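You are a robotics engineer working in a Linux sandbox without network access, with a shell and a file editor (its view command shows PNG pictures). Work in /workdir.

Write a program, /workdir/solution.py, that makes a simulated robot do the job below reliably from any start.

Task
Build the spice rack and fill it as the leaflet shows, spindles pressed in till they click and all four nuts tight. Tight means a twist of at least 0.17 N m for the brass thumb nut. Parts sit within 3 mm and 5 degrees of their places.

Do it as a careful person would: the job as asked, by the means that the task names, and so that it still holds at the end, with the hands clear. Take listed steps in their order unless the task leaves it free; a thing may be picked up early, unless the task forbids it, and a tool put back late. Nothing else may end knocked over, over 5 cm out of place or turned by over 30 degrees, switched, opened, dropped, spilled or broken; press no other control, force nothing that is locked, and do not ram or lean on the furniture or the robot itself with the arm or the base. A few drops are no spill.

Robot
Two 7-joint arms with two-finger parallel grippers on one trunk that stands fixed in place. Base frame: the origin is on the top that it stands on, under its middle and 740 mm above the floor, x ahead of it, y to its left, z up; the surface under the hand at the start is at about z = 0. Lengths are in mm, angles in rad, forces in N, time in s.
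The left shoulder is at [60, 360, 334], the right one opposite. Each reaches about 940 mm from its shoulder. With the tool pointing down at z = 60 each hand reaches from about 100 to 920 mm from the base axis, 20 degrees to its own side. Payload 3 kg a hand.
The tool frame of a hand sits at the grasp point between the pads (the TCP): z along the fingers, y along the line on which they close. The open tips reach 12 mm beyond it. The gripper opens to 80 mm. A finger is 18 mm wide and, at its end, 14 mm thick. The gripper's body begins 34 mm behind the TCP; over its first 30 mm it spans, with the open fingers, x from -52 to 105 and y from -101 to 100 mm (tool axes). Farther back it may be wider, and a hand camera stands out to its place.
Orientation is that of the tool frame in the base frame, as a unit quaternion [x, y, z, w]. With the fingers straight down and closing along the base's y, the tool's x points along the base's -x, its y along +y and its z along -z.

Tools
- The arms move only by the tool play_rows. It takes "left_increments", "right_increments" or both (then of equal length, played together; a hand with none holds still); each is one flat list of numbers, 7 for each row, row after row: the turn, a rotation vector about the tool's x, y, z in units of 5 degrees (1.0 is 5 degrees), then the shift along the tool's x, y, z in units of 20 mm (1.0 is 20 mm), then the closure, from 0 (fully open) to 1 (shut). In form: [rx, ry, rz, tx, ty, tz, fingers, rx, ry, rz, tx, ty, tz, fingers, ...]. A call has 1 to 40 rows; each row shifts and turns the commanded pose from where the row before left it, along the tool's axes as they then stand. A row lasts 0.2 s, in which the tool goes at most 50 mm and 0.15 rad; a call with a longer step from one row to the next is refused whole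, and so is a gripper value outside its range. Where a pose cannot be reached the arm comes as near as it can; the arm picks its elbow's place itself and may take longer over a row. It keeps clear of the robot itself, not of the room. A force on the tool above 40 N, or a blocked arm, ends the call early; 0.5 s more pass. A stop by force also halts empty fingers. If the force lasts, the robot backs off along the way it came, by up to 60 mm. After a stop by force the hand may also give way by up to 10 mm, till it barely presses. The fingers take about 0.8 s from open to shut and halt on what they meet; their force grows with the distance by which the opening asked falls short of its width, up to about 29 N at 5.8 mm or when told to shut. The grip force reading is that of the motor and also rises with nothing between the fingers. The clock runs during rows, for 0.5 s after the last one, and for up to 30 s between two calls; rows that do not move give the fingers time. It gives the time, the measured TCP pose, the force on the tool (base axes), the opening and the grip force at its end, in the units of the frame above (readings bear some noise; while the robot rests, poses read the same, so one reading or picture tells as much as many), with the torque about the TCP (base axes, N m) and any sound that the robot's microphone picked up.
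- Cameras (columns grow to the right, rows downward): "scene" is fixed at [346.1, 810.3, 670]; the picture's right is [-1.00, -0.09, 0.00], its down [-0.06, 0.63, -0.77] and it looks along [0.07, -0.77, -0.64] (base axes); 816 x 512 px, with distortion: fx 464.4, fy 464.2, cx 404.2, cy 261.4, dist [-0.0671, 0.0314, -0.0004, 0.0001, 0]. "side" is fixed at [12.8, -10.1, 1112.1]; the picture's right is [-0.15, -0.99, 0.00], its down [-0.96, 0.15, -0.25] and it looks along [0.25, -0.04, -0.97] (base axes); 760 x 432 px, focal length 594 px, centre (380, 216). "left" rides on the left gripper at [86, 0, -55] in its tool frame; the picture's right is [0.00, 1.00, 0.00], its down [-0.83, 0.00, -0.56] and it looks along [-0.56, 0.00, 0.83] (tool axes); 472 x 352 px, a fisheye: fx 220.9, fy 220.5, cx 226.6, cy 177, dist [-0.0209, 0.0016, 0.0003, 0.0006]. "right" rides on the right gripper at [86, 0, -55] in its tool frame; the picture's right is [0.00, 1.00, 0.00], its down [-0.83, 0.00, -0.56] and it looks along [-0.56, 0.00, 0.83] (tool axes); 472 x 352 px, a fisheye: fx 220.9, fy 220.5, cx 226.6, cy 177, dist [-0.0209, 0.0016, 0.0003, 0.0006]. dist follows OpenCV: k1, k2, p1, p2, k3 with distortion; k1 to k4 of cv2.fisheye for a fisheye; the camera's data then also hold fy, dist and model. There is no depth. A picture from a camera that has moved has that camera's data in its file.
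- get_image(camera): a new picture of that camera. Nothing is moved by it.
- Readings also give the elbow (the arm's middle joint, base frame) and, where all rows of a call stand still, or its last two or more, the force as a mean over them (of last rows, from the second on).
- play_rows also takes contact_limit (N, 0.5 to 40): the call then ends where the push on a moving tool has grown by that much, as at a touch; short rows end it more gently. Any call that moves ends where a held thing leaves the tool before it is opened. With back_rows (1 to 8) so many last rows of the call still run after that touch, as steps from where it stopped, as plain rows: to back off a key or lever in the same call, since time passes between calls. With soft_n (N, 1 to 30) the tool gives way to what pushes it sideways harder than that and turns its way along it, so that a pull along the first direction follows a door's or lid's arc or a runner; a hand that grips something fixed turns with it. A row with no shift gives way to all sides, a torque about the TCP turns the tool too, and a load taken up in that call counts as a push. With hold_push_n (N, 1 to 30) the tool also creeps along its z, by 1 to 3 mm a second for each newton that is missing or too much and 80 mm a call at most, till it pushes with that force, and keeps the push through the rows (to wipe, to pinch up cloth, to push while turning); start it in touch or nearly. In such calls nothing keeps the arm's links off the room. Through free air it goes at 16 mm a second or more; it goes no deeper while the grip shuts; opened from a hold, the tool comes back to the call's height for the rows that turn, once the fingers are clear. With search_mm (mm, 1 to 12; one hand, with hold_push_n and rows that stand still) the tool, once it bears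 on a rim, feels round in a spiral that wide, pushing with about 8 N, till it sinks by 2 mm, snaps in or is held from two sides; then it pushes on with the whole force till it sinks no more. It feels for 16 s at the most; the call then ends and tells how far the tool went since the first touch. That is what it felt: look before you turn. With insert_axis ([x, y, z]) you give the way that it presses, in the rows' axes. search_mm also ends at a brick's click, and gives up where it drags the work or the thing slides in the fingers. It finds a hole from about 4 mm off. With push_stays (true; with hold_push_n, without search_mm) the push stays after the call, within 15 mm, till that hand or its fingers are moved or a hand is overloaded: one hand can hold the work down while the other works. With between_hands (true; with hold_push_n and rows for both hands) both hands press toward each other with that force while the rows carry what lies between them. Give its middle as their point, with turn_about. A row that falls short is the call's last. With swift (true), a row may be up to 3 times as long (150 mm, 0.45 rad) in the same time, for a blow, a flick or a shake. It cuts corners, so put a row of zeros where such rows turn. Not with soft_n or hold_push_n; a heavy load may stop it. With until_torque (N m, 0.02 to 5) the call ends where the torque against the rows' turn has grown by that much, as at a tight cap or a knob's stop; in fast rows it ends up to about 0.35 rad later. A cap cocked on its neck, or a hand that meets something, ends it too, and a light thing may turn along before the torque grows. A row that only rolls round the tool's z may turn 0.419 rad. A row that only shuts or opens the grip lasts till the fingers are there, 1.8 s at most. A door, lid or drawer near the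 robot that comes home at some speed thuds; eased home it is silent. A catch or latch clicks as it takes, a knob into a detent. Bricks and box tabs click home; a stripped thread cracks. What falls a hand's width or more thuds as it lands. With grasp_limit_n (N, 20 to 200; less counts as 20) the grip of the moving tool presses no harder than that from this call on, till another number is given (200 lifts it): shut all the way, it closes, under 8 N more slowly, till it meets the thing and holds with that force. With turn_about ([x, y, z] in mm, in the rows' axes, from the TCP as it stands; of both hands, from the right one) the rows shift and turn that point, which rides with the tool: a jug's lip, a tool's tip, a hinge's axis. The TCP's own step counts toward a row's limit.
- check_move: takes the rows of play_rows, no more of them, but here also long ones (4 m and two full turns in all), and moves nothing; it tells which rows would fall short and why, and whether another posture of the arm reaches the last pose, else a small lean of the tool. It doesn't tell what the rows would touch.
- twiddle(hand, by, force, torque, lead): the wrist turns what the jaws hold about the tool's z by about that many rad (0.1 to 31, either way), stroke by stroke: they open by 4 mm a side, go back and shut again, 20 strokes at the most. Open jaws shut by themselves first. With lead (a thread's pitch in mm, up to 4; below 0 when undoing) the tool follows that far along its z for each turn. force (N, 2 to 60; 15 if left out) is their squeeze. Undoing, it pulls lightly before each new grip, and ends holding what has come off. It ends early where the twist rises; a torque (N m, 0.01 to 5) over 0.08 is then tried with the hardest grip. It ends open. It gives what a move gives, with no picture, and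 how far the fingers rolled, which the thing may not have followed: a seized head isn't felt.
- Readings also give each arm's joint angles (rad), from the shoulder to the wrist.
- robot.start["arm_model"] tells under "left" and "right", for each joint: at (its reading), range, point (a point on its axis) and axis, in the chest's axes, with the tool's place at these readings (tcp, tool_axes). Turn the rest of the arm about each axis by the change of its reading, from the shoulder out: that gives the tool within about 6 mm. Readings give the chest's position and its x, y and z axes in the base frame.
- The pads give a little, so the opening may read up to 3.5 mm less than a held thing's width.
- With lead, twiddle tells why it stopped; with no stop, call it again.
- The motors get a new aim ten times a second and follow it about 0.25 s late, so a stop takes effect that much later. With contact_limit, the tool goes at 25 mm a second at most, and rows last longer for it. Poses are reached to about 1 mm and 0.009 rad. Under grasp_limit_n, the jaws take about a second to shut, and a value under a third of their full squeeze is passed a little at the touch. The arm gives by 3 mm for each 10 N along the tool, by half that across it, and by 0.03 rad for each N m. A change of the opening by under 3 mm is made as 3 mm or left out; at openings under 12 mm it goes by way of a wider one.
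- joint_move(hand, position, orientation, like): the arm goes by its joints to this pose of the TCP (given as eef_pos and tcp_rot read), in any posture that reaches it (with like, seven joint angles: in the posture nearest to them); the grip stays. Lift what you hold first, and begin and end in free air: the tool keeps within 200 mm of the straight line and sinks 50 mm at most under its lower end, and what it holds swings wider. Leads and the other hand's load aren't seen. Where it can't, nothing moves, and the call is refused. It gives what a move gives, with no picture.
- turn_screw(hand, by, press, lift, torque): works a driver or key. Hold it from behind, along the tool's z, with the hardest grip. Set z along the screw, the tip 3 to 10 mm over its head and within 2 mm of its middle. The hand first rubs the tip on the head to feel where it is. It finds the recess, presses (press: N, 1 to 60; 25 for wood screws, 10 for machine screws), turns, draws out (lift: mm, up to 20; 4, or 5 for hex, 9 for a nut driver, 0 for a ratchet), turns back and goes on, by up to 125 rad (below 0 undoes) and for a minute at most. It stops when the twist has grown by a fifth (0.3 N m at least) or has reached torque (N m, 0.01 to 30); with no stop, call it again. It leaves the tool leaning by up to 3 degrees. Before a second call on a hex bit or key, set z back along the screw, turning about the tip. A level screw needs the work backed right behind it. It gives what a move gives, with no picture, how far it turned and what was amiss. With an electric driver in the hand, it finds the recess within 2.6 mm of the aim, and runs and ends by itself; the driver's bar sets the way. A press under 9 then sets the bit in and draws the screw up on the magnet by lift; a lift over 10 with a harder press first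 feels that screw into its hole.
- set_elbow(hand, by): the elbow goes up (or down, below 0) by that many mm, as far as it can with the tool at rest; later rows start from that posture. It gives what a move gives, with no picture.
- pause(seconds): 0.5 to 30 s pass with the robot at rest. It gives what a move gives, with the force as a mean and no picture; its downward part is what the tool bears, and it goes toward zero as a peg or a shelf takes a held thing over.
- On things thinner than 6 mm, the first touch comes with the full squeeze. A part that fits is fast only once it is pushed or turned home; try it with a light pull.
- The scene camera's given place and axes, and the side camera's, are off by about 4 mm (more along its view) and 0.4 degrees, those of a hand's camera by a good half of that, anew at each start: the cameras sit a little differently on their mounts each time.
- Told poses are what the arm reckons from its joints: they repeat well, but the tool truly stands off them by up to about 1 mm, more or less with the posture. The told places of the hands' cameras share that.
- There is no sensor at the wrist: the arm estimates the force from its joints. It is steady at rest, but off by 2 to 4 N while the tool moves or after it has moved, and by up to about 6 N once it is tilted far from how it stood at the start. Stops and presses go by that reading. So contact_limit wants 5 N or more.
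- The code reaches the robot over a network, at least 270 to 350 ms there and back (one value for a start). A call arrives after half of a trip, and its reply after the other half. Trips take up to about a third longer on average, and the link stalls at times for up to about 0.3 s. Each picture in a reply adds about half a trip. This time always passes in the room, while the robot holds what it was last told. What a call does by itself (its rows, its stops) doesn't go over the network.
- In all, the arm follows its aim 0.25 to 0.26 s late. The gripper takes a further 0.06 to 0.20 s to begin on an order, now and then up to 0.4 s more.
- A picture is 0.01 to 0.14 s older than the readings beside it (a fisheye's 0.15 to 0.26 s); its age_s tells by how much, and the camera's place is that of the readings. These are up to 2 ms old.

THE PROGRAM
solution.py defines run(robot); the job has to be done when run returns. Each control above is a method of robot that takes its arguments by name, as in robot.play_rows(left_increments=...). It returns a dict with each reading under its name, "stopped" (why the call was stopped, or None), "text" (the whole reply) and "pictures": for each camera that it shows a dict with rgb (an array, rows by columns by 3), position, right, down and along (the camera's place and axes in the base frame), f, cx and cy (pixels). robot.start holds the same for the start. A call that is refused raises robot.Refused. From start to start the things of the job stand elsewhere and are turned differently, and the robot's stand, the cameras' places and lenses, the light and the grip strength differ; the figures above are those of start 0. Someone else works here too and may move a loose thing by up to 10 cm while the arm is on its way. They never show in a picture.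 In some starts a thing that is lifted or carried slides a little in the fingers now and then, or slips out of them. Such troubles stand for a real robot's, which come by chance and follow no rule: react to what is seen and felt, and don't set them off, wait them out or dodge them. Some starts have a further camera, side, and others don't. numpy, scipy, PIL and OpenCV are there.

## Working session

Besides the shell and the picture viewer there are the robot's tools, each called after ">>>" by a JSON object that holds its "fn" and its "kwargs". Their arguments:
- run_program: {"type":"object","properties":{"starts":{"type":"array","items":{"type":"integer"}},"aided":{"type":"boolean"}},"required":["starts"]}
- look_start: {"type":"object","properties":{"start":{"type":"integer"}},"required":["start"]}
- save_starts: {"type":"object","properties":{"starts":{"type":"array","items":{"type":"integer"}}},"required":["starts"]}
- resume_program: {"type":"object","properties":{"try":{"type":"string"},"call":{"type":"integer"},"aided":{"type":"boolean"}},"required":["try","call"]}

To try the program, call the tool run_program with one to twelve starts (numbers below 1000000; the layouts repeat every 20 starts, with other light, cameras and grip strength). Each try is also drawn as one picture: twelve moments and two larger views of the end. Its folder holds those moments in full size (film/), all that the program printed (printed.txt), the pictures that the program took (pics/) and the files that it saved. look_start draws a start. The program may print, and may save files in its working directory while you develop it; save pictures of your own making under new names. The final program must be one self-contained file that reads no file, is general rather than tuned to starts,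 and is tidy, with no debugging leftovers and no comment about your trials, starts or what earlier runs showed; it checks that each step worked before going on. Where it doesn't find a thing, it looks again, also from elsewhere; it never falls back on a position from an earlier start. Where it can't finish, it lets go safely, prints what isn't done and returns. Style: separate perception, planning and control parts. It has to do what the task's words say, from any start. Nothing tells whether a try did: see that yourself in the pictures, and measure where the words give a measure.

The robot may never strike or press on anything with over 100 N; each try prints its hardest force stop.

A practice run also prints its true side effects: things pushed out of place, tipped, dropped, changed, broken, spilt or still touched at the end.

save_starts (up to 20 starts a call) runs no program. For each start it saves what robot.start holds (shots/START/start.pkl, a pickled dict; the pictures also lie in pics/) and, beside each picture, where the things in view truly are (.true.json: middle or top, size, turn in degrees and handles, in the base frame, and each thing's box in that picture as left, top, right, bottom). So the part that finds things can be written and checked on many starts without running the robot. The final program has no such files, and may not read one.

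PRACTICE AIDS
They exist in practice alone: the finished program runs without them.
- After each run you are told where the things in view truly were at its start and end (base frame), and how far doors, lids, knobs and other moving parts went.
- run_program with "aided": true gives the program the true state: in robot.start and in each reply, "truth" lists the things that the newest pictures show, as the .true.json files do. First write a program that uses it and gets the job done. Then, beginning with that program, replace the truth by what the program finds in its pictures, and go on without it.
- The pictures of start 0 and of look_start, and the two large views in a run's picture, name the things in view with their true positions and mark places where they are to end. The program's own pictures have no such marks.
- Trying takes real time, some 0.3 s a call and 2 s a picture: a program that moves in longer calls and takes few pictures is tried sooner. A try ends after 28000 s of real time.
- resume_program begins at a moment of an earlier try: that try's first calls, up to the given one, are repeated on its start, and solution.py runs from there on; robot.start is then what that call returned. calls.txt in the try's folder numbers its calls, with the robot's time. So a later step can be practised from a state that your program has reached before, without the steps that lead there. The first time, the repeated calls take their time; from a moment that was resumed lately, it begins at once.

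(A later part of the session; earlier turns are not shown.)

```bash
cd /workdir; cat src/c1_fit.py; cat src/c2_search.py
```

```text
# ======================================================================================================
# Perception: fitting the parts' outlines to pictures
# ======================================================================================================

def rim_of(solid, eye, spacing):
    """Points on the outline of a solid as seen from the eye, and the outline's direction at each."""
    o, half = solid.local(eye), solid.half
    points, tangents = [np.zeros((0, 3))], [np.zeros((0, 3))]

    def add_line(middle, axis, reach):
        count = int(np.clip(2 * reach / spacing, 1, 60))
        along = np.eye(3)[axis]
        points.append(middle + ((np.arange(count) + 0.5) / count * 2 - 1)[:, None] * reach * 0.97 * along)
        tangents.append(np.tile(along, (count, 1)))

    if solid.is_round:
        angles = np.linspace(0, 2 * np.pi, int(np.clip(2 * np.pi * half[0] / spacing, 10, 60)), endpoint=False)
        out = np.column_stack([np.cos(angles), np.sin(angles), 0 * angles])
        for side in (-1, 1):
            edge = (out @ o > half[0]) != (side * o[2] > half[2])
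            points.append(out[edge] * half[0] + (0, 0, side * half[2]))
            tangents.append(np.cross((0, 0, 1), out[edge]))
            if np.hypot(o[0], o[1]) > half[0]:
                angle = np.arctan2(o[1], o[0]) + side * np.arccos(half[0] / np.hypot(o[0], o[1]))
                add_line(half[0] * np.array([np.cos(angle), np.sin(angle), 0]), 2, half[2])
    else:
        for axis, first, second in ((0, 1, 2), (1, 2, 0), (2, 0, 1)):
            for a, b in ((1, 1), (1, -1), (-1, 1), (-1, -1)):
                if (a * o[first] > half[first]) != (b * o[second] > half[second]) and half[axis] > 1:
                    add_line(a * half[first] * np.eye(3)[first] + b * half[second] * np.eye(3)[second], axis, half[axis])
    return carry(solid.frame, np.concatenate(points)), np.concatenate(tangents) @ solid.frame[:3, :3].T


class Edges:
    """Where a picture shows a thing's outline against the table, next to where the model has it."""

    def __init__(self, view, solids, others, reach, images):
        self.view = view
        eye, focal = view.eye, view.lens.focal[0]
        rows = [np.zeros((0, 7))]
        for solid in solids:
            if solid.colour is None:
                continue
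            spacing = 2.5 * max(solid.distance(eye[None])[0], 60) / focal
            points, tangents = rim_of(solid, eye, spacing)
            outward = unit(np.cross(tangents, points - eye))
            outward *= np.sign(((points - solid.frame[:3, 3]) * outward).sum(1))[:, None]
            ranges = np.linalg.norm(points - eye, axis=1)
            rays = unit(unit(points - eye) + np.array([-2.5, 0.7, 2, 4])[:, None, None] / focal * outward)
            foreign = nearest_hit(eye, rays, others)
            clear = (view.shows(points, 4) & (foreign[0] > ranges) & np.isinf(foreign[1:]).all(0)
                     & np.isinf(nearest_hit(eye, rays[1:], solids)).all(0))
            if not clear.any():
                continue
            points, tangents, outward = points[clear], tangents[clear], outward[clear]
            pixels = view.pixels(points)
            along = unit(view.pixels(points + 0.1 * tangents) - pixels)
            normals = view.pixels(points + 0.1 * outward) - pixels
            normals = unit(normals - (normals * along).sum(1, keepdims=True) * along)
            if (view, solid.colour) not in images:
                images[view, solid.colour] = view.contrast(solid.colour)
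            offsets, found = self._search(images[view, solid.colour], pixels, normals, reach)
            rows.append(np.column_stack([points, normals, (normals * pixels).sum(1) + offsets, found]))
        rows = np.concatenate(rows)
        self.points, self.normals, self.places, self.found = rows[:, :3], rows[:, 3:5], rows[:, 5], rows[:, 6] > 0

    @staticmethod
    def _search(image, pixels, normals, reach):
        steps = np.arange(-reach - 3, reach + 3.1, 0.5)
        profiles = sample(image, pixels[:, None] + steps[:, None] * normals[:, None])
        inside, outside = (profiles[:, 1:-11] + profiles[:, 3:-9]) / 2, (profiles[:, 9:-3] + profiles[:, 11:-1]) / 2
        fall = profiles[:, 5:-7] - profiles[:, 7:-5]
        merit = np.minimum(inside, 0.9) - 1.5 * np.abs(outside) + fall - 0.25 * np.abs(steps[6:-6]) / reach
        best, rows = merit.argmax(1), np.arange(len(pixels))
        window = best[:, None] + np.arange(2, 11)
        drops = np.maximum(profiles[rows[:, None], window - 1] - profiles[rows[:, None], window + 1], 0) ** 2
        offsets = (drops * steps[window]).sum(1) / (drops.sum(1) + 1e-9)
        return offsets, (inside - outside)[rows, best] > np.maximum(0.25, np.abs(outside[rows, best]) * 0.8)

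    def misses(self, motion, camera):
        pixels = self.view.pixels(carry(motion, self.points), camera)
        return self.places - (self.normals * pixels).sum(1)


def small_motion(values):
    """A pose from three shifts and three turns, the turns in mm at a lever of 100 mm."""
    return pose(values[:3], Rotation.from_rotvec(np.asarray(values[3:]) / 100).as_matrix())


STANDING = (15, 15, 0, 0, 0, 15)
STANDING_ROUND = (15, 15, 0, 0, 0, 0)


class Fit:
    """The pose at which a shape's outline best matches the views.

    `freedom` tells how far each of the six ways of moving (about `pivot`) may be off. With `in_hand` the
    pose is relative to the tool. With `calibrate` the seat of the views' camera is corrected as well.
    """

    def __init__(self, shape, frame, views, others, freedom, reaches=(8, 4, 2, 2), pivot=None, in_hand=False,
                 calibrate=False):
        self.frame, self.share, self.count = frame, 0.0, 0
        pivot = pose(frame[:3, 3]) if pivot is None else pivot
        limits = np.array([*freedom, *(np.array([3, 3, 3, 0.6, 0.6, 0.6]) * calibrate), 0.4], float)
        free = np.flatnonzero(limits)
        values, images = np.zeros(13), {}
        self.doubt = limits[:6].copy()
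        lens, seat = views[0].lens, views[0].lens.error
        bases = [view.tool if in_hand else np.eye(4) for view in views]

        def motion(v):
            return pivot @ small_motion(v[:6]) @ inverse(pivot)

        for reach in reaches:
            undo = inverse(motion(values))
            edges = [Edges(view, [s.moved(base @ self.frame) for s in shape], others + view.hand(loaded=not in_hand),
                           reach, images) for view, base in zip(views, bases)]
            found = np.concatenate([e.found for e in edges])
            self.count = len(found)
            if found.sum() < 6:
                self.share = 0.0
                break

            def misses(v):
                step, error = motion(v) @ undo, seat @ small_motion(v[6:12])
                return np.concatenate([e.misses(base @ step @ inverse(base), e.view.told @ error if calibrate else None)
                                       for e, base in zip(edges, bases)]) - v[12]

            now = misses(values)
            slopes = np.column_stack([(now - misses(values + 0.1 * np.eye(13)[i])) / 0.1 for i in free])
            change = np.zeros(len(free))
            for scale in (reach / 2, reach / 3, reach / 4, reach / 4):
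                weights = found / (1 + ((now - slopes @ change) / scale) ** 2) ** 2
                normal = (slopes.T * weights) @ slopes + np.diag(limits[free] ** -2.0)
                change = np.linalg.solve(normal, (slopes.T * weights) @ now - values[free] / limits[free] ** 2)
            values[free] += change
            self.frame = motion(values) @ frame
            if calibrate:
                lens.error = seat @ small_motion(values[6:12])
            self.share = float(np.mean(found & (np.abs(now - slopes @ change) < 1.2)))
            spread = np.zeros(13)
            spread[free] = np.sqrt(np.diag(np.linalg.inv(normal)))
            self.doubt = spread[:6]
        self.values = values


# ======================================================================================================
# Perception: searching the table
# ======================================================================================================

CELL = 4.0
WHOLE_TABLE = ((-90, 690), (-780, 780))


class Search:
    """Maps of where some views show things standing on the table, with what is known already left out.

    A spot lies under a thing only if the whole column over it has the thing's colour, so that even a
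    single view gives a footprint.
    """

    def __init__(self, views, fixed, area=WHOLE_TABLE):
        self.views = views
        self.grid = np.stack(np.meshgrid(*(np.arange(*span, CELL) for span in area)), -1)
        self.sight = {view: view.sight(view.hand(4.0) + fixed, view.limbs) for view in views}
        self.unexplained = {view: np.ones_like(self.sight[view], bool) for view in views}
        self.rays, self.images = {}, {}

    def leave_out(self, solids):
        for view in self.views:
            sight = view.sight(solids)
            self.sight[view] = np.minimum(self.sight[view], sight)
            self.unexplained[view] &= sight == FAR

    def _slice(self, view, z, colour):
        """For the grid at a height: whether the view can tell, the colour's likeness and the table's."""
        if (view, z) not in self.rays:
            points = np.dstack([self.grid, np.full(self.grid.shape[:2], z)])
            pixels = np.clip(np.round(view.pixels(points)), 0, view.lens.size - 1)
            self.rays[view, z] = ((pixels[..., 1] * view.lens.size[0] + pixels[..., 0]).astype(np.int32),
                                  np.linalg.norm(points - view.eye, axis=-1).astype(np.int16))
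        for name in (colour, 'table'):
            if (view, name) not in self.images:
                self.images[view, name] = view.likeness(name)
        pixels, distances = self.rays[view, z]
        seen = self.sight[view].take(pixels) > distances
        if colour == 'warm':
            seen &= self.unexplained[view].take(pixels)
        return seen, self.images[view, colour].take(pixels), seen * self.images[view, 'table'].take(pixels)

    def footprints(self, colour, low, high):
        """Near 1 where the colour fills the heights from low to high, near -1 on bare table."""
        heights = sorted({round(z) for z in np.linspace(low, high, 2 + int((high - low) / 25))})
        total, weight = 0.0, 0.03
        for view in self.views:
            seen, like, bare = zip(*(self._slice(view, z, colour) for z in heights))
            seen, like, bare = np.min(seen, 0), np.min(like, 0), np.max(bare, 0)
            nearness = np.float32(300) / self.rays[view, heights[0]][1]
            nearness *= nearness * nearness
            total = total + nearness * (seen * like - bare)
            weight = weight + nearness * np.maximum(seen, bare)
        return (total / weight).astype(np.float32)

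    def peaks(self, scores, count, spacing):
        """The indices of the highest scores that lie at least the spacing apart."""
        scores, found = scores.copy(), []
        for _ in range(count):
            found.append(np.unravel_index(scores.argmax(), scores.shape))
            scores[np.linalg.norm(self.grid - self.grid[found[-1]], axis=-1) < spacing] = -np.inf
        return found

    def candidates(self, shape, count, widest_yaw, before=None):
        """The likeliest poses of a shape on the table, each with a score up to 1; last comes the pose that it had before."""
        bulk = [solid for solid in shape if solid.extent[0] * solid.extent[1] > 70] or shape[:1]
        solids = [solid for solid in bulk if solid.colour]
        spans = [s.frame[2, 3] + (s.half[0] * np.array([0.2, 0.6]) if s.is_round and not is_upright(s.frame)
                                  else (s.extent[2] - 2) * np.array([-1, 1])) for s in solids]
        maps = [self.footprints(solid.colour, *span) for solid, span in zip(solids, spans)]
        ground = self.footprints(solids[0].colour, 2, np.max(spans))
        reach = max(np.linalg.norm(solid.frame[:2, 3]) + np.linalg.norm(solid.extent[:2]) for solid in bulk)
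        steps = CELL * np.arange(-int(reach / CELL) - 5, int(reach / CELL) + 6)
        spots = np.stack([*np.meshgrid(steps, steps), np.zeros((len(steps),) * 2)], -1)
        turns = 0 if all(s.is_round and is_upright(s.frame) for s in solids) else int(widest_yaw * (reach + 13) / 7)
        yaws = (0 if before is None else yaw_of(before)) + np.arange(-turns, max(turns, 1)) * widest_yaw / max(turns, 1)

        def mean_over(area, values):
            return cv2.filter2D(values, -1, (area / area.sum()).astype(np.float32), borderType=cv2.BORDER_CONSTANT)

        scores = []
        for yaw in yaws:
            turned = carry(turn(z=-yaw), spots)
            distances = {solid: solid.distance(turned + (0, 0, solid.frame[2, 3])) for solid in bulk}
            cores = [distances[solid] < -min(4, 0.4 * solid.extent[:2].min()) for solid in solids]
            inside = np.average([mean_over(*pair) for pair in zip(cores, maps)], 0, [core.sum() ** 0.5 for core in cores])
            around = -mean_over(np.abs(np.min(list(distances.values()), 0) - 8) < 5, ground)
            scores.append(np.minimum(inside, (inside + 2 * around) / 3))
        best, which = np.max(scores, 0), np.argmax(scores, 0)
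        offers = [(best[i], on_table(*self.grid[i], yaws[which[i]])) for i in self.peaks(best, count, 20)]
        if before is not None:
            offers.append((scores[turns].flat[np.linalg.norm(self.grid - before[:2, 3], axis=-1).argmin()], before))
        return offers

    def _jar_pattern(self, colour, frames):
        """How plainly the views show a lying jar at each of the frames: its lid's colour, and its label's dark edges."""
        angles = np.linspace(-1.2, 1.2, 5)
        normals = np.column_stack([-np.cos(angles), np.sin(angles), 0 * angles])
        lid_edge_label = np.array([(79.5, 88.5), (25.5, 53.5), (31, 48)])
        rings = 22 * normals + np.multiply.outer(lid_edge_label, (0, 0, 1))[:, :, None]
        points = np.einsum('fij,kraj->kfrai', frames[:, :3, :3], rings) + frames[:, None, None, :3, 3]
        normals = (normals @ frames[:, :3, :3].transpose(0, 2, 1))[:, None]
        total, weight = np.zeros((2, len(frames), 2)), 0.3
        for view in self.views:
            if view.shows(points[0, 0, 0, 2], -30):
                ranges, pixels = np.linalg.norm(view.eye - points, axis=-1), view.pixels(points)
                seen = (sample(self.sight[view], pixels) > ranges) & (((view.eye - points) * normals).sum(-1) > 0.2 * ranges)
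                seen = np.array([seen[0], seen[1] & seen[2]]) * (300 / ranges[:2]) ** 3
                edge, label = sample(view.relative()[..., 2].copy(), pixels[1:])
                total += (seen * [sample(view.likeness(colour), pixels[0]), label - edge]).sum(-1)
                weight = weight + seen.sum(-1)
        return (0.7, 0.8) @ (total / weight).mean(-1)

    def lying_jars(self, colour, count):
        """The likeliest footings of a jar that lies, each with a score up to about 1."""
< truncated lines 267-280 >
... 0), 1.2) for colour in COLOURS}
        best = (-np.inf, None, None)
        for red, green in itertools.product(*(self.peaks(maps[colour], 8, 25) for colour in ('red', 'green'))):
            for order in itertools.permutations(COLOURS):
                step = (self.grid[green] - self.grid[red]) / (order.index('green') - order.index('red'))
                row = self.grid[red] + np.outer(np.arange(4) - order.index('red'), step)
                facing = step[0] * row[0, 1] > step[1] * row[0, 0]
                if facing and abs(np.linalg.norm(step) - pitch) < 7:
                    cells = (row - self.grid[0, 0]) / CELL
                    score = np.mean([sample(maps[colour], cell[None, None])[0, 0] for colour, cell in zip(order, cells)])
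                    if score > best[0]:
                        middle = on_table(*row.mean(0), np.arctan2(step[1], step[0]))
                        best = (score, middle @ shift(*-DIAGRAM_DISCS.mean(0)[:2]), order)
        return best


def darkness(views, frame, spots, plain_spots, others):
    """By how much some spots of a part look darker than others that pair with them, as a logarithm."""
    total, weight = 0.0, 1e-30
    points = carry(frame, [spots, plain_spots])
    for view in views:
        ranges = np.linalg.norm(points[0] - view.eye, axis=-1)
        weights = view.sees(points, others).all(0) * ((view.eye[2] - points[0, :, 2]) / ranges ** 2) ** 4
        values = np.log(sample(view.relative()[..., 0].copy(), view.pixels(points)) + 0.05)
        total, weight = total + weights @ (values[1] - values[0]), weight + weights.sum()
    return total / weight


def explained_area(views, solids, others):
    """How many pixels show wood or brass where a thing's solids would show it, less those that do not."""
    total, middle = 0.0, np.mean([solid.frame[:3, 3] for solid in solids], 0)
    for view in views:
        reach = int(90 * view.lens.focal[0] / np.linalg.norm(middle - view.eye))
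        pixels = np.round(view.pixels(middle)) + np.mgrid[-reach:reach, -reach:reach].reshape(2, -1).T
        rays = view.lens.rays(pixels) @ view.frame[:3, :3].T
        kept = np.isfinite(nearest_hit(view.eye, rays, solids)) & view.shows(view.eye + rays)
        kept[kept] = np.isinf(nearest_hit(view.eye, rays[kept], others + view.hand()))
        columns, rows = pixels[kept].astype(int).T
        total += (2 * view.likeness('warm')[rows, columns] - 1).sum()
    return total


def bare_share(views, solid, others):
    """The share of a solid's top in whose place the views show bare table."""
    spans = np.maximum(solid.half[:2] * (0.7 if solid.is_round else 1) - 4, 0)
    grid = np.meshgrid(*(np.linspace(-span, span, int(span / 6) + 2) for span in spans), solid.half[2] - 3)
    points = carry(solid.frame, np.stack(grid, -1).reshape(-1, 3))
    total, weight = 0.0, 0.2
    for view in views:
        seen = view.sees(points, others) * np.minimum(250 / np.linalg.norm(points - view.eye, axis=1), 1) ** 3
        if seen.any():
            total += (seen * sample(view.likeness('table'), view.pixels(points)[None])[0]).mean()
            weight += seen.mean()
    return total / weight


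class Bench:
    """What is believed about the things on the table, kept up to date from views."""

    def __init__(self, fixed):
        self.fixed, self.jar_order = fixed, None
        self.leaflet, self.shelf, self.holder = Thing('leaflet'), Thing('shelf'), Thing('holder')
        self.landmarks = [self.leaflet, *(Thing(f'{colour} jar') for colour in COLOURS), self.shelf]
        self.things = [*self.landmarks, self.holder, Thing('back board', shift(z=16), self.holder),
                       *(Thing('spindle', shift(x, 48, 6), self.holder) for x in (-50, 0, 50)),
                       *map(Thing, ['grooved rail', 'bored rail'] + 2 * ['end board'] + 4 * ['nut'])]

    def of(self, kind):
        return [thing for thing in self.things if thing.kind == kind]

    def missing(self):
        return [thing for thing in self.things if thing.missing]

    def loose(self):
        """The parts that stand on the table by themselves."""
        return [thing for thing in self.things if thing.support is None and not thing.missing
                and thing not in (self.leaflet, self.shelf, self.holder)]

    def solids(self, *without):
        """The solids of all things in known places, but for some things and what they support."""
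        return [solid for thing in self.things if not thing.root.missing and thing not in without
                and thing.root not in without for solid in thing.solids()]

    def outline(self, thing, frame):
        """The shape of a thing together with what it supports, and with the marks that tell it when it lies."""
        marks = [] if is_upright(frame) else STRIPES.get(thing.kind, [])
        return thing.shape + marks + [s.moved(part.place) for part in self.things if part.support is thing for s in part.shape]

    def fit(self, thing, frame, views, reaches=(8, 4, 2, 2), **options):
        freedom = STANDING_ROUND if thing.shape[0].is_round and is_upright(frame) else STANDING
        return Fit(self.outline(thing, frame), frame, views, self.fixed + self.solids(thing), freedom, reaches, **options)

    def refine(self, things, views, least_share=0.5):
        for thing in things:
            fit = self.fit(thing, thing.frame, views, (3, 2))
            if fit.share > least_share and fit.count > 15:
                thing.place = fit.frame

    def calibrate(self, views):
        """Corrects the seat of one hand's camera, and the shelf's place, from views all round the shelf."""
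        lens = views[0].lens
        fit = self.fit(self.shelf, self.shelf.frame, views, (10, 6, 3, 2, 2), calibrate=True)
        note(f'calibrated {np.round(fit.values[6:], 1)} {fit.share:.2f}', 2)
        lens.is_calibrated = fit.share > 0.5
        if lens.is_calibrated:
            self.shelf.place = fit.frame
        else:
            lens.error = np.eye(4)

    def bareness(self, thing, views):
        return bare_share(views, thing.solids()[0], self.fixed + self.solids(thing))

    def take_stock(self, views, wanted):
        """Searches the whole table for those of the wanted things that are missing, or are not in their places."""
        for thing in self.loose():
            thing.missing = thing in wanted and self.bareness(thing, views) > 0.6
        search = Search(views, self.fixed)
        search.leave_out(self.solids())
        for thing in [thing for thing in wanted if thing.missing]:
            thing.fallen = thing.place is not None and len(STANCES[thing.kind]) > 1
            if thing is self.leaflet:
                score, frame, self.jar_order = search.diagram()
                note(f'leaflet {score:.2f} {self.jar_order}', 2)
                if score > 0.45:
                    thing.place, thing.missing = self.fit(thing, frame, views).frame, False
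            else:
                self._spot(thing, search, (4, 2, 2))
            if not thing.missing:
                search.leave_out([s for part in self.things if part.root is thing for s in part.solids()])

    def _spot(self, thing, search, reaches):
        """Takes the best of the places and stances that a search offers for a thing, if it is good enough."""
        before, was, found = None, UPRIGHT, []
        if thing.place is not None:
            before, was = thing.footing, thing.stance
        least_share = 0.3 if all(view.lens.is_calibrated for view in search.views) else 0.05
        widest_yaw = np.pi if thing is self.holder and before is None else np.pi / 2
        for index in range(len(STANCES[thing.kind])) if thing.fallen else [was]:
            stance = STANCES[thing.kind][index]
            if thing.kind in JARS and index != UPRIGHT:
                offers = search.lying_jars(thing.shape[0].colour, 3)
            else:
                offers = search.candidates([s.moved(stance) for s in self.outline(thing, stance)], 3, widest_yaw, before)
            for score, frame in offers:
                if score > max(0.35, offers[0][0] - 0.15) or frame is before and score > 0:
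                    fit = self.fit(thing, frame @ stance, search.views, reaches)
                    merit = score + 0.6 * fit.share + 0.15 * (frame is before and index == was)
                    note(f'  spot {thing.kind} {index} {score:.2f} {fit.share:.2f} {np.round(fit.frame[:2, 3])}', 3)
                    if merit > 0.75 and (fit.share > least_share or fit.count < 15 or thing.kind in JARS and index != UPRIGHT):
                        found.append((merit, fit.frame))
        rivals = [frame for _, frame in found] + ([thing.place] if was != UPRIGHT else [])
        if found:
            thing.place, thing.missing = max(found, key=lambda pair: pair[0])[1], False
        if found and thing.fallen and thing.kind not in JARS:
            middle, others = thing.solids()[0].frame[:3, 3], self.fixed + self.solids(thing)
            rivals = [frame for frame in rivals if np.linalg.norm(thing.shape[0].moved(frame).frame[:3, 3] - middle) < 30]
            areas = [explained_area(search.views, [s.moved(frame) for s in thing.shape], others) for frame in rivals]
            note(f'  areas {[(Thing(thing.kind, f).stance, int(np.degrees(yaw_of(Thing(thing.kind, f).footing))), int(a)) for f, a in zip(rivals, areas)]}', 3)
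            thing.place = rivals[np.argmax(areas)]

    def tell_apart(self, shelf_views, views):
        """Settles on which side of the shelf the groove lies, and which rail is the bored one."""
        side = [(x, STUD_Y, SHELF_TOP) for x in (-100, -84, -28, 28, 84, 100)]
        groove = darkness(shelf_views, self.shelf.frame, side, np.multiply(side, (1, -1, 1)), self.fixed + self.solids(self.shelf))
        if groove < 0:
            self.shelf.place = self.shelf.place @ turn(z=np.pi)
        rails = sorted(self.of('grooved rail') + self.of('bored rail'), key=lambda rail: self.holes(rail, views))
        rails[0].kind, rails[1].kind = 'grooved rail', 'bored rail'
        note(f'groove {groove:.2f} holes {np.round([self.holes(r, views) for r in rails], 2)}', 2)

    def holes(self, rail, views):
        """How plainly a rail shows the three holes of the bored one."""
        spots = [(x, 0, 10) for x in SPINDLE_X]
        return darkness(views, rail.frame, spots, np.add(spots, (20, 0, 0)), self.fixed + self.solids(rail))

    def examine(self, thing, views):
        """Settles from close by what the look at the whole left open about a part that is to be taken."""
        if thing.kind == 'back board' and thing.support is self.holder:
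            fit = Fit(thing.shape, thing.frame, views, self.fixed + self.solids(thing), (6, 0.7, 0, 0, 0, 0.5), pivot=thing.frame)
            note(f'  board {np.round(fit.values[[0, 1, 5]], 1)} {fit.share:.2f}', 3)
            thing.place = inverse(self.holder.frame) @ fit.frame
        elif thing.kind == 'nut' and thing.support is None:
            turned = self.fit(thing, thing.footing @ STANCES['nut'][UPSIDE_DOWN], views).frame
            rim = [(7, 0, 0), (0, 7, 0), (-7, 0, 0), (0, -7, 0)]
            hole = darkness(views, turned, np.multiply(rim, 0.15), rim, self.fixed + self.solids(thing))
            note(f'  hole {hole:.2f}', 3)
            if hole > 0.5:
                thing.place, thing.fallen = turned, False
            elif thing.stance == UPSIDE_DOWN:
                thing.place = thing.footing

    def follow_up(self, views, target, point=None):
        """Finds the target anew near its place, and checks the things round a point; gives those that are gone."""
        bareness = {target: 1.0} if target else {}
        near = []
        for thing in self.things if point is not None else ():
            if thing.support is None and not thing.missing and thing not in (self.leaflet, target):
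                distance = thing.solids()[0].distance(point)
                share = self.bareness(thing, views) if distance < 230 else 0
                if share > 0.25:
                    bareness[thing] = share
                elif distance < 130:
                    near.append(thing)
        for thing in bareness:
            thing.missing = True
        for thing, share in bareness.items():
            reach = 130 + np.linalg.norm(thing.solids()[0].extent[:2])
            search = Search(views, self.fixed, [(middle - reach, middle + reach) for middle in thing.place[:2, 3]])
            search.leave_out(self.solids())
            stance = thing.stance
            self._spot(thing, search, (8, 4, 2, 2))
            thing.fallen &= thing.stance == stance
            thing.missing &= bool(share > 0.6)
        self.refine(near, views, 0.7)
        return [thing for thing in bareness if thing.missing]

    def place_in_hand(self, thing, views):
        """Where a held part sits in the tool frame, if it has plainly slid down or swung; else None."""
        down = -thing.place[:3, 2]
        pivot = pose(rotation=np.column_stack([np.cross((0, 1, 0), down), (0, 1, 0), down]))
        swings = 0.5 if thing.kind == 'nut' or 'jar' in thing.kind else 10
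        others = self.fixed + self.solids()
        still = Fit(thing.shape, thing.place, views, others, np.full(6, 0.02), (2,), pivot, in_hand=True)
        fit = Fit(thing.shape, thing.place, views, others, (0.5, 0.5, 8, 0.5, swings, 0.5), (14, 10, 8, 4, 4, 2, 2), pivot, in_hand=True)
        slid, swung = fit.values[2] - 1.3, fit.values[4] / 100
        note(f'  load z {slid:.1f} pitch {np.degrees(swung):.1f} {still.share:.2f}>{fit.share:.2f} n{fit.count}', 3)
        slid *= slid > (1.8 if 'rail' in thing.kind else 4.2)
        swung *= slid > 0 or abs(swung) > min(3 / thing.shape[0].half[0], 0.13)
        if fit.share > max(0.75, still.share + 0.15) and fit.count > 20 and (slid or swung):
            note('  LOAD MOVED', 2)
            return pivot @ shift(z=slid) @ turn(y=swung) @ inverse(pivot) @ thing.place
        return None

    def let_fall(self, thing, frame, support, place, seat):
        """A part that fell from the frame is expected at its last place on a support if it hung over that."""
        thing.place, thing.support, thing.seat, thing.fallen = place, support, seat, True
        if support is None or np.linalg.norm(thing.frame[:2, 3] - frame[:2, 3]) > 10:
            thing.place, thing.support, thing.seat = on_table(*frame[:2, 3], yaw_of(frame)), None, None
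            thing.missing = True
        self.things.append(thing)

    def not_there(self, thing):
        """The jaws did not get a thing: its stance is then in doubt, or, if it was already, that it is on its support."""
        if thing.support and thing.fallen:
            thing.place, thing.support, thing.seat = on_table(*thing.frame[:2, 3], yaw_of(thing.frame)), None, None
            thing.missing = True
        elif thing.support is not self.shelf:
            thing.fallen = len(STANCES[thing.kind]) > 1
```

```bash
cd /workdir; cat src/h_job.py
```

```text
# ======================================================================================================
# The job
# ======================================================================================================

ATTEMPTS = 7
RUN_DOWN_TORQUE, FINAL_TORQUES, THREAD_LEAD = 0.12, (0.26, 0.22, 0.2), 1.0


class Changed(Setback):
    """The table or the load is not as the plan took it to be."""
    weight = 0.4


class Lost(Setback):
    """A look over the whole table did not show a thing."""
    weight = 2.5


class Blocked(Setback):
    """The load cannot be set down where it was meant to go."""


@contextmanager
def blaming(arm, stop):
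    """Makes later plans shun the stop's posture if the moves there go wrong."""
    try:
        yield
    except Changed:
        raise
    except Setback as setback:
        arm.chain.failed += [stop.postures[1]] * (3 if isinstance(setback, Refusal) else 1)
        raise


class Job:
    """Carries out the leaflet's steps and checks each of them."""

    def __init__(self, robot):
        readings = dict(robot.start)
        self.arms = left, right = [Arm(robot, name, readings) for name in ('left', 'right')]
        left.other, right.other = right, left
        self.bench = Bench(POLE + left.chain.stand + right.chain.stand)
        self.planner, self.navigator = Planner(self.arms, self.bench), Navigator(self.bench)
        self.seats, self.filled, self.misfits, self.berth = seats_of(COLOURS), [], 0, None

    # Getting about and looking

    def go(self, arm, posture):
        if np.abs(arm.posture - posture).max() > 0.01:
            route = self.navigator.route(arm, posture)
            if route is None:
                raise Setback(f'the {arm.name} arm finds no way')
            arm.follow(route)

    def make_way(self, arm, postures):
        for rest in self.navigator.ways_aside(arm, postures, arm.hand()):
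            route = self.navigator.route(arm.other, rest)
            if route is not None:
                return arm.other.follow(route)

    def view_from(self, arm, posture):
        """The view from a posture, in a list that is empty if the arm cannot get there."""
        route = None if posture is None else self.navigator.route(arm, posture)
        if route is None:
            return []
        arm.follow(route)
        return [arm.look()]

    def look_round(self, arm, stop, point):
        """Looks at a point from the side, and then from above the stop, where the arm stays."""
        views = self.view_from(arm, self.navigator.side_view(arm, stop.postures[0], point))
        self.go(arm, stop.postures[0])
        return views + [arm.look()]

    def views_all_round(self, arm, thing):
        postures = self.navigator.round_of(arm, thing.frame)
        if len(postures):
            self.make_way(arm, postures)
        return [view for posture in postures for view in self.view_from(arm, posture)]

    def survey(self, wanted):
        """Looks over the table from above, and from further places as long as a wanted thing is missing."""
        views = []
        for spots in self.navigator.lookouts():
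            for arm in self.arms:
                side = np.sign(arm.chain.shoulder[1])
                self.make_way(arm, [resting_postures(arm.chain)[5]])
                for x, y in spots:
                    views += self.view_from(arm, self.navigator.lookout(arm, x, side * y))
            self.bench.take_stock(views, wanted)
            if not any(thing.missing for thing in wanted):
                return views
        raise Lost('not found: ' + ', '.join(thing.kind for thing in wanted if thing.missing))

    def get_bearings(self):
        """Finds everything, and learns from the shelf how each hand's camera truly sits."""
        bench = self.bench
        for arm in self.arms:
            arm.line(raised(arm.tool, max(LOOKOUT_HEIGHT - arm.tool[2, 3], 0)), 45)
        views = self.survey(bench.landmarks)
        close = []
        for arm in self.arms[::-1]:
            own = self.views_all_round(arm, bench.shelf)
            if len(own) > 2:
                self.relocate(own, bench.shelf)
                bench.calibrate(own)
                if not arm.lens.is_calibrated:
                    raise Changed('the outline of the shelf was not made out')
            close += own
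        bench.refine(bench.loose(), views)
        bench.take_stock(views, bench.things)
        if bench.missing():
            views += self.survey(bench.things)
        bench.tell_apart(close or views, views)
        self.seats = seats_of(bench.jar_order)
        return True

    def relocate(self, views, target, point=None):
        """Brings the bench up to date from the views; nothing that they should show may be gone."""
        for thing in self.bench.follow_up(views, target, point):
            raise Changed(f'the {thing.kind} is not where it was')

    def confirm(self, arm, planned, tool, opening, thing):
        """Makes sure that a pose of the tool, as the last look has it, is still near the plan and free."""
        distance, angle = apart(planned, tool)
        gap = self.planner.space(arm, thing).hand_gaps(tool[None], hand_spheres(opening))[0]
        if distance > 15 or angle > 0.15 or gap < 0.5:
            raise Changed('the way down is not as planned')

    # Taking up and setting down

    def approach(self, transfer):
        """Lowers the open jaws round a thing, after a look at how it stands; gives the pose that they were to take."""
        arm, thing, stop, hold = transfer.arm, transfer.thing, transfer.start, transfer.hold
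        self.make_way(arm, [*stop.postures, *transfer.end.postures])
        if abs(arm.opening - hold.wide) > 3:
            arm.open_to(hold.wide)
        planned = stop.frame @ transfer.approach
        views = self.look_round(arm, stop, planned[:3, 3])
        self.relocate(views, thing.root, planned[:3, 3])
        self.bench.examine(thing, views)
        tool = min(thing.frame @ hold.turns @ transfer.approach, key=lambda variant: apart(variant, planned)[1])
        self.confirm(arm, planned, tool, hold.wide, thing)
        arm.line(raised(tool, arm.aim[2, 3] - tool[2, 3]))
        touched = arm.line(tool, 10, contact_limit=12)
        if touched and apart(tool, arm.tool)[0] > (3 if thing.stance == UPRIGHT else 18):
            self.bench.not_there(thing)
            raise Setback(f'the fingers met something above the {thing.kind}')
        if touched or thing.kind == 'spindle' and thing.stance != UPRIGHT and arm.line(raised(tool, -5), 1.2, contact_limit=6):
            arm.line(raised(arm.tool, 0.5))
        return tool

    def take(self, transfer):
        arm, thing = transfer.arm, transfer.thing
        tool = self.approach(transfer)
        self.grip(transfer)
        miss = inverse(arm.tool) @ tool
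        thing.fallen |= bool(arm.tool[2, 3] > tool[2, 3] + 4)
        note(f'  grip {arm.opening:.1f} miss {np.round(miss[:3, 3], 1)}', 3)
        self.berth = (thing.support, thing.place, thing.seat)
        arm.hold, arm.taken_from = transfer.hold, None if thing.support else thing.place
        self.bench.things.remove(thing)
        thing.place = shift(miss[0, 3], 0, miss[2, 3]) @ turn(y=rotation_vector(miss[:3, :3])[1]) @ inverse(transfer.grasp)
        thing.support, thing.seat, arm.load = None, None, thing
        arm.line(raised(arm.aim, 20), 6)
        self.rise(arm, transfer.start)

    def grip(self, transfer):
        """Closes the jaws. They may catch a toppled part askew, which then still counts as fallen."""
        arm, thing, hold = transfer.arm, transfer.thing, transfer.hold
        arm.open_to(0)
        widest = hold.width + 3 if thing.stance == UPRIGHT else hold.wide - 4
        if not hold.width - 3 < arm.opening < widest:
            note(f'  grip {arm.opening:.1f}', 3)
            self.bench.not_there(thing)
            raise Setback(f'the jaws did not close on the {thing.kind}')
        thing.fallen = arm.opening > hold.width + 3 or thing.stance != UPRIGHT and thing.support is not None

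    def check_grip(self, arm):
        """Gives up a load that has left the jaws."""
        if arm.load and arm.opening < arm.hold.width - 5:
            thing, arm.load = arm.load, None
            self.bench.let_fall(thing, arm.tool @ thing.place, *self.berth)
            raise Changed(f'the {thing.kind} slipped out of the jaws')

    def measure_load(self, arm, views):
        """Sees whether the held part has slid or swung in the jaws."""
        place = self.bench.place_in_hand(arm.load, views)
        if place is not None:
            arm.load.place = place
            for view in views:
                view.load = arm.held()

    def bring(self, arm, goal, seat=None):
        """Carries the load over its goal and looks; gives the stop there and the pose that the part is to take."""
        thing, bench, opening = arm.load, self.bench, arm.hold.loose
        grasp = inverse(thing.place)
        stop = self.planner.stops(arm, thing, arm.hold, goal, grasp[None], opening, seat, near=arm.posture)[0]
        if not np.isfinite(stop.cost):
            raise Blocked(f'the {thing.kind} cannot be set down as it is held')
        variant = inverse(bench.shelf.frame) @ stop.frame if seat else None
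        point = raised(stop.frame, seat.entry if seat else 0)[:3, 3]
        with blaming(arm, stop):
            self.make_way(arm, stop.postures)
            views = self.look_round(arm, stop, point)
        self.check_grip(arm)
        self.measure_load(arm, views)
        self.relocate(views, bench.shelf if seat else None, point)
        frame = bench.shelf.frame @ variant if seat else stop.frame
        self.confirm(arm, stop.frame @ grasp, frame @ inverse(thing.place), opening, thing)
        return stop, frame

    def lower(self, arm, frame, entry):
        """Lets the load down till it bears on something."""
        tool = frame @ inverse(arm.load.place)
        arm.line(raised(tool, arm.aim[2, 3] - tool[2, 3]))
        if not arm.line(raised(tool, entry + 10), 10, contact_limit=12):
            way = np.concatenate([np.arange(entry + 6, 7, -5), np.arange(6, -4.5, -2)])
            arm.play([raised(tool, height) for height in way], contact_limit=8)
        self.check_grip(arm)
        note(f'  down {np.round((inverse(frame) @ arm.tool @ arm.load.place)[:3, 3], 1)}', 3)

    @staticmethod
    def height(arm, frame):
        """How far above the frame the load stands."""
        return (arm.tool @ arm.load.place)[2, 3] - frame[2, 3]

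    def let_go(self, arm, place, support=None, seat=None):
        thing, arm.load = arm.load, None
        thing.place, thing.support, thing.seat = place, support, seat
        self.bench.things.append(thing)
        arm.aim = raised(arm.tool, 0.5)
        arm.open_to(arm.hold.loose)
        return thing

    def rise(self, arm, stop):
        arm.line(raised(arm.aim, max(arm.chain.forward(stop.postures[0])[0, 2, 3] - arm.aim[2, 3], 5)), 20)
        self.check_grip(arm)

    def put_by(self, arm, spot):
        """Sets the load down on the table."""
        stop, frame = self.bring(arm, spot)
        if not self.planner.has_room(arm.load, frame):
            raise Blocked('the spot on the table is taken')
        with blaming(arm, stop):
            self.lower(arm, frame, 0)
        if self.height(arm, frame) > (30 if arm.load.fallen else 12):
            self.rise(arm, stop)
            raise Blocked('the spot on the table is not free')
        thing = self.let_go(arm, spot)
        thing.place = thing.footing @ thing.bearing
        self.rise(arm, stop)

    def unload(self, arm, stance=None):
        """Puts the load down on any free spot."""
        for spot in self.planner.spots_for_load(arm, stance):
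            with suppress(Blocked):
                return self.put_by(arm, spot)
        raise Setback(f'there is no place for the {arm.load.kind}')

    # Building

    def insert(self, arm, seat):
        """Puts the load into its seat and makes it fast there; a part that will not go in is put by, to be taken anew."""
        shelf = self.bench.shelf
        stop, frame = self.bring(arm, shelf.frame @ seat.place, seat)
        self.berth = (shelf, raised(seat.place, seat.resting), seat)
        with blaming(arm, stop):
            arm.sounds.clear()
            self.lower(arm, frame, seat.entry)
            went_in = self.click_home(arm, frame, seat) if seat.kind == 'spindle' else self.settle(arm, frame, seat)
        if not went_in:
            self.misfits += 1
            arm.load.fallen = True
            arm.chain.failed.append(stop.postures[1])
            self.rise(arm, stop)
            if seat.kind not in UNSTEADY or self.misfits % 3 == 0:
                self.unload(arm)
            raise Setback(f'the {seat.kind} did not go in')
        grasp = inverse(arm.load.place)
        thing = self.let_go(arm, self.berth[1], shelf, seat)
        if seat.kind != 'nut' or can_twirl(grasp):
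            self.make_fast(arm, thing, stop)
        self.rise(arm, stop)

    def push_down(self, arm, frame, enough):
        if self.height(arm, frame) > enough:
            arm.line(raised(arm.aim, -self.height(arm, frame) - 3), 2, contact_limit=9)
            note(f'  pressed {np.round((inverse(frame) @ arm.tool @ arm.load.place)[:3, 3], 1)}', 2)
        self.check_grip(arm)

    def feel_down(self, arm, frame, enough):
        """Feels for the way in wherever the load rests on a rim, till it is low enough or gets no lower."""
        before = np.inf
        self.push_down(arm, frame, enough)
        while enough < self.height(arm, frame) < before - 1.5:
            before = self.height(arm, frame)
            arm.feel_in(10, min(4 + 2 * self.misfits, 9))
            note(f'  felt {np.round((inverse(frame) @ arm.tool @ arm.load.place)[:3, 3], 1)}', 2)
            self.push_down(arm, frame, enough)

    def settle(self, arm, frame, seat):
        """Tells whether the load has come down on its seat."""
        self.feel_down(arm, frame, seat.resting + 1.3)
        return -3.5 < self.height(arm, frame) - seat.resting < 2.4

    def click_home(self, arm, frame, seat):
        """Presses a spindle whose peg has found its hole; tells whether it clicked."""
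        self.feel_down(arm, frame, seat.entry - 3)
        for force in (25, 34):
            if not arm.heard_click() and self.height(arm, frame) < seat.entry - 3:
                arm.line(raised(arm.aim, -self.height(arm, frame) - 12), 2, contact_limit=force)
                note(f'  pushed {self.height(arm, frame):.1f}', 3)
        return arm.heard_click()

    def run_down(self, arm, nut):
        """Turns the nut between the jaws till it bears on the rail, with the hand following it down."""
        middle, stopped = arm.tool[:2, 3], ''
        for _ in range(4):
            left = nut.place[2, 3] - nut.seat.place[2, 3]
            stopped, angle = arm.twiddle(min(2 * np.pi * left / THREAD_LEAD + 6, 16.0), RUN_DOWN_TORQUE, lead=THREAD_LEAD)
            nut.place = raised(nut.place, -min(angle / (2 * np.pi) * THREAD_LEAD, left))
            note(f'  nut {angle:.1f} {np.round(arm.tool[:3, 3] - (*middle, nut.frame[2, 3] + NUT_HEIGHT), 1)}', 3)
            across = np.zeros(2) if stopped else np.clip(middle - arm.tool[:2, 3], -3, 3)
            arm.line(shift(*across, nut.frame[2, 3] + NUT_HEIGHT - arm.tool[2, 3]) @ arm.aim)
            if stopped:
                break
        if 'twist' not in stopped or nut.place[2, 3] > nut.seat.place[2, 3] + 2:
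            raise Setback('the nut did not run down')

    @staticmethod
    def tighten(arm):
        """Tightens the nut between the jaws with as high a torque as the pads will carry."""
        for torque in FINAL_TORQUES:
            stopped, _ = arm.twiddle(0.45, torque, force=60.0)
            if 'twist' in stopped:
                return
            if stopped:
                break
            arm.open_to(36)
            arm.quarter_roll()
        raise Setback('the nut did not come tight')

    def make_fast(self, arm, thing, stop):
        """Finishes a step whose part is in its seat, between the jaws."""
        if thing.kind == 'nut':
            with blaming(arm, stop):
                self.run_down(arm, thing)
                self.tighten(arm)
        thing.place, thing.fitted = thing.seat.place, True
        self.filled.append(thing.seat)

    def carry_out(self, transfer):
        note(f'{transfer.thing.kind} by {transfer.arm.name} cost {transfer.cost:.1f} stance {transfer.thing.stance} tilt {tilt_of(DOWN @ transfer.start.frame @ transfer.grasp):.1f}>{tilt_of(DOWN @ transfer.end.frame @ transfer.grasp):.1f} x {transfer.grasp[0, 3]:.0f}' + ('' if transfer.seat else f' to {np.round(transfer.end.frame[:2, 3])}'), 2)
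        arm, thing = transfer.arm, transfer.thing
        if thing.kind == 'nut' and thing.seat and thing.seat is transfer.seat:
            with blaming(arm, transfer.start):
                self.approach(transfer)
                self.grip(transfer)
            self.make_fast(arm, thing, transfer.start)
            return self.rise(arm, transfer.start)
        stance = thing.stance
        with blaming(arm, transfer.start):
            self.take(transfer)
        if thing.fallen and stance != UPRIGHT:
            self.unload(arm, stance)
        elif transfer.seat:
            self.insert(arm, transfer.seat)
        else:
            self.put_by(arm, transfer.goal)

    # The order of the work

    def persist(self, step):
        """Repeats a step, getting clear after each setback, till it says that it is done."""
        setbacks = 0
        for _ in range(4 * ATTEMPTS):
            try:
                if step():
                    return
            except Setback as setback:
                note(f'SETBACK {setback}', 1)
                setbacks += setback.weight
                if setbacks >= ATTEMPTS:
                    raise
                self.get_clear()
        raise Setback('too many moves were needed')

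    def get_clear(self):
        """Opens jaws that hold nothing, and lifts both hands above the parts."""
        for arm in self.arms:
            with suppress(Setback):
                self.check_grip(arm)
            with suppress(Setback):
                arm.aim = arm.tool
                if not arm.load and arm.closure > 0.95:
                    arm.open_to(max(arm.opening + 14, 30))
                hand = arm.hand()
                lowest = (carry(arm.tool, hand[:, :3])[:, 2] - hand[:, 3]).min()
                if lowest < CEILING - 15:
                    arm.line(raised(arm.aim, CEILING - lowest), 15)

    def regroup(self):
        """Empties the hands and finds what has gone astray."""
        for arm in self.arms:
            if arm.load:
                self.unload(arm)
        if self.bench.missing():
            self.survey(self.bench.things)

    def move_shelf(self, site):
        self.regroup()
        transfer = self.planner.towards_site(site)
        if transfer:
            self.carry_out(transfer)
        return transfer is None or transfer.thing is self.bench.shelf

    def free_parts(self):
        self.regroup()
        transfer = self.planner.hemmed_in(self.seats)
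        if transfer:
            self.carry_out(transfer)
        return transfer is None

    def fill(self, seat):
        if seat not in self.filled:
            bearer = next((arm for arm in self.arms if arm.load and arm.load.kind == seat.kind), None)
            if bearer:
                if self.bench.missing():
                    self.survey(self.bench.things)
                try:
                    self.insert(bearer, seat)
                except Blocked:
                    self.unload(bearer)
            else:
                self.regroup()
                transfer = self.planner.next_transfer(seat)
                if transfer is None:
                    raise Setback(f'no hand gets the {seat.kind} to its place')
                self.carry_out(transfer)
        return seat in self.filled

    def work(self):
        self.persist(self.get_bearings)
        site = self.planner.better_site(self.seats)
        with suppress(Setback):
            if site is not None:
                self.persist(lambda: self.move_shelf(site))
            self.persist(self.free_parts)
        for seat in self.seats:
            self.get_clear()
            self.persist(lambda: self.fill(seat))
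            self.misfits = 0
            for arm in self.arms:
                arm.chain.failed.clear()

    def withdraw(self):
        """Puts down whatever is still held, and takes both hands away from the table."""
        for arm in 3 * self.arms:
            self.get_clear()
            with suppress(Setback):
                if arm.load:
                    self.unload(arm)
                self.go(arm, resting_postures(arm.chain)[0])


def run(robot):
    job = Job(robot)
    try:
        job.work()
    except Setback as setback:
        print(f'Stopped, because {setback}.')
    finally:
        job.withdraw()
        undone = [seat.kind for seat in job.seats if seat not in job.filled]
        print('Not done: ' + ', '.join(undone) if undone else 'The rack is built and filled.')
```

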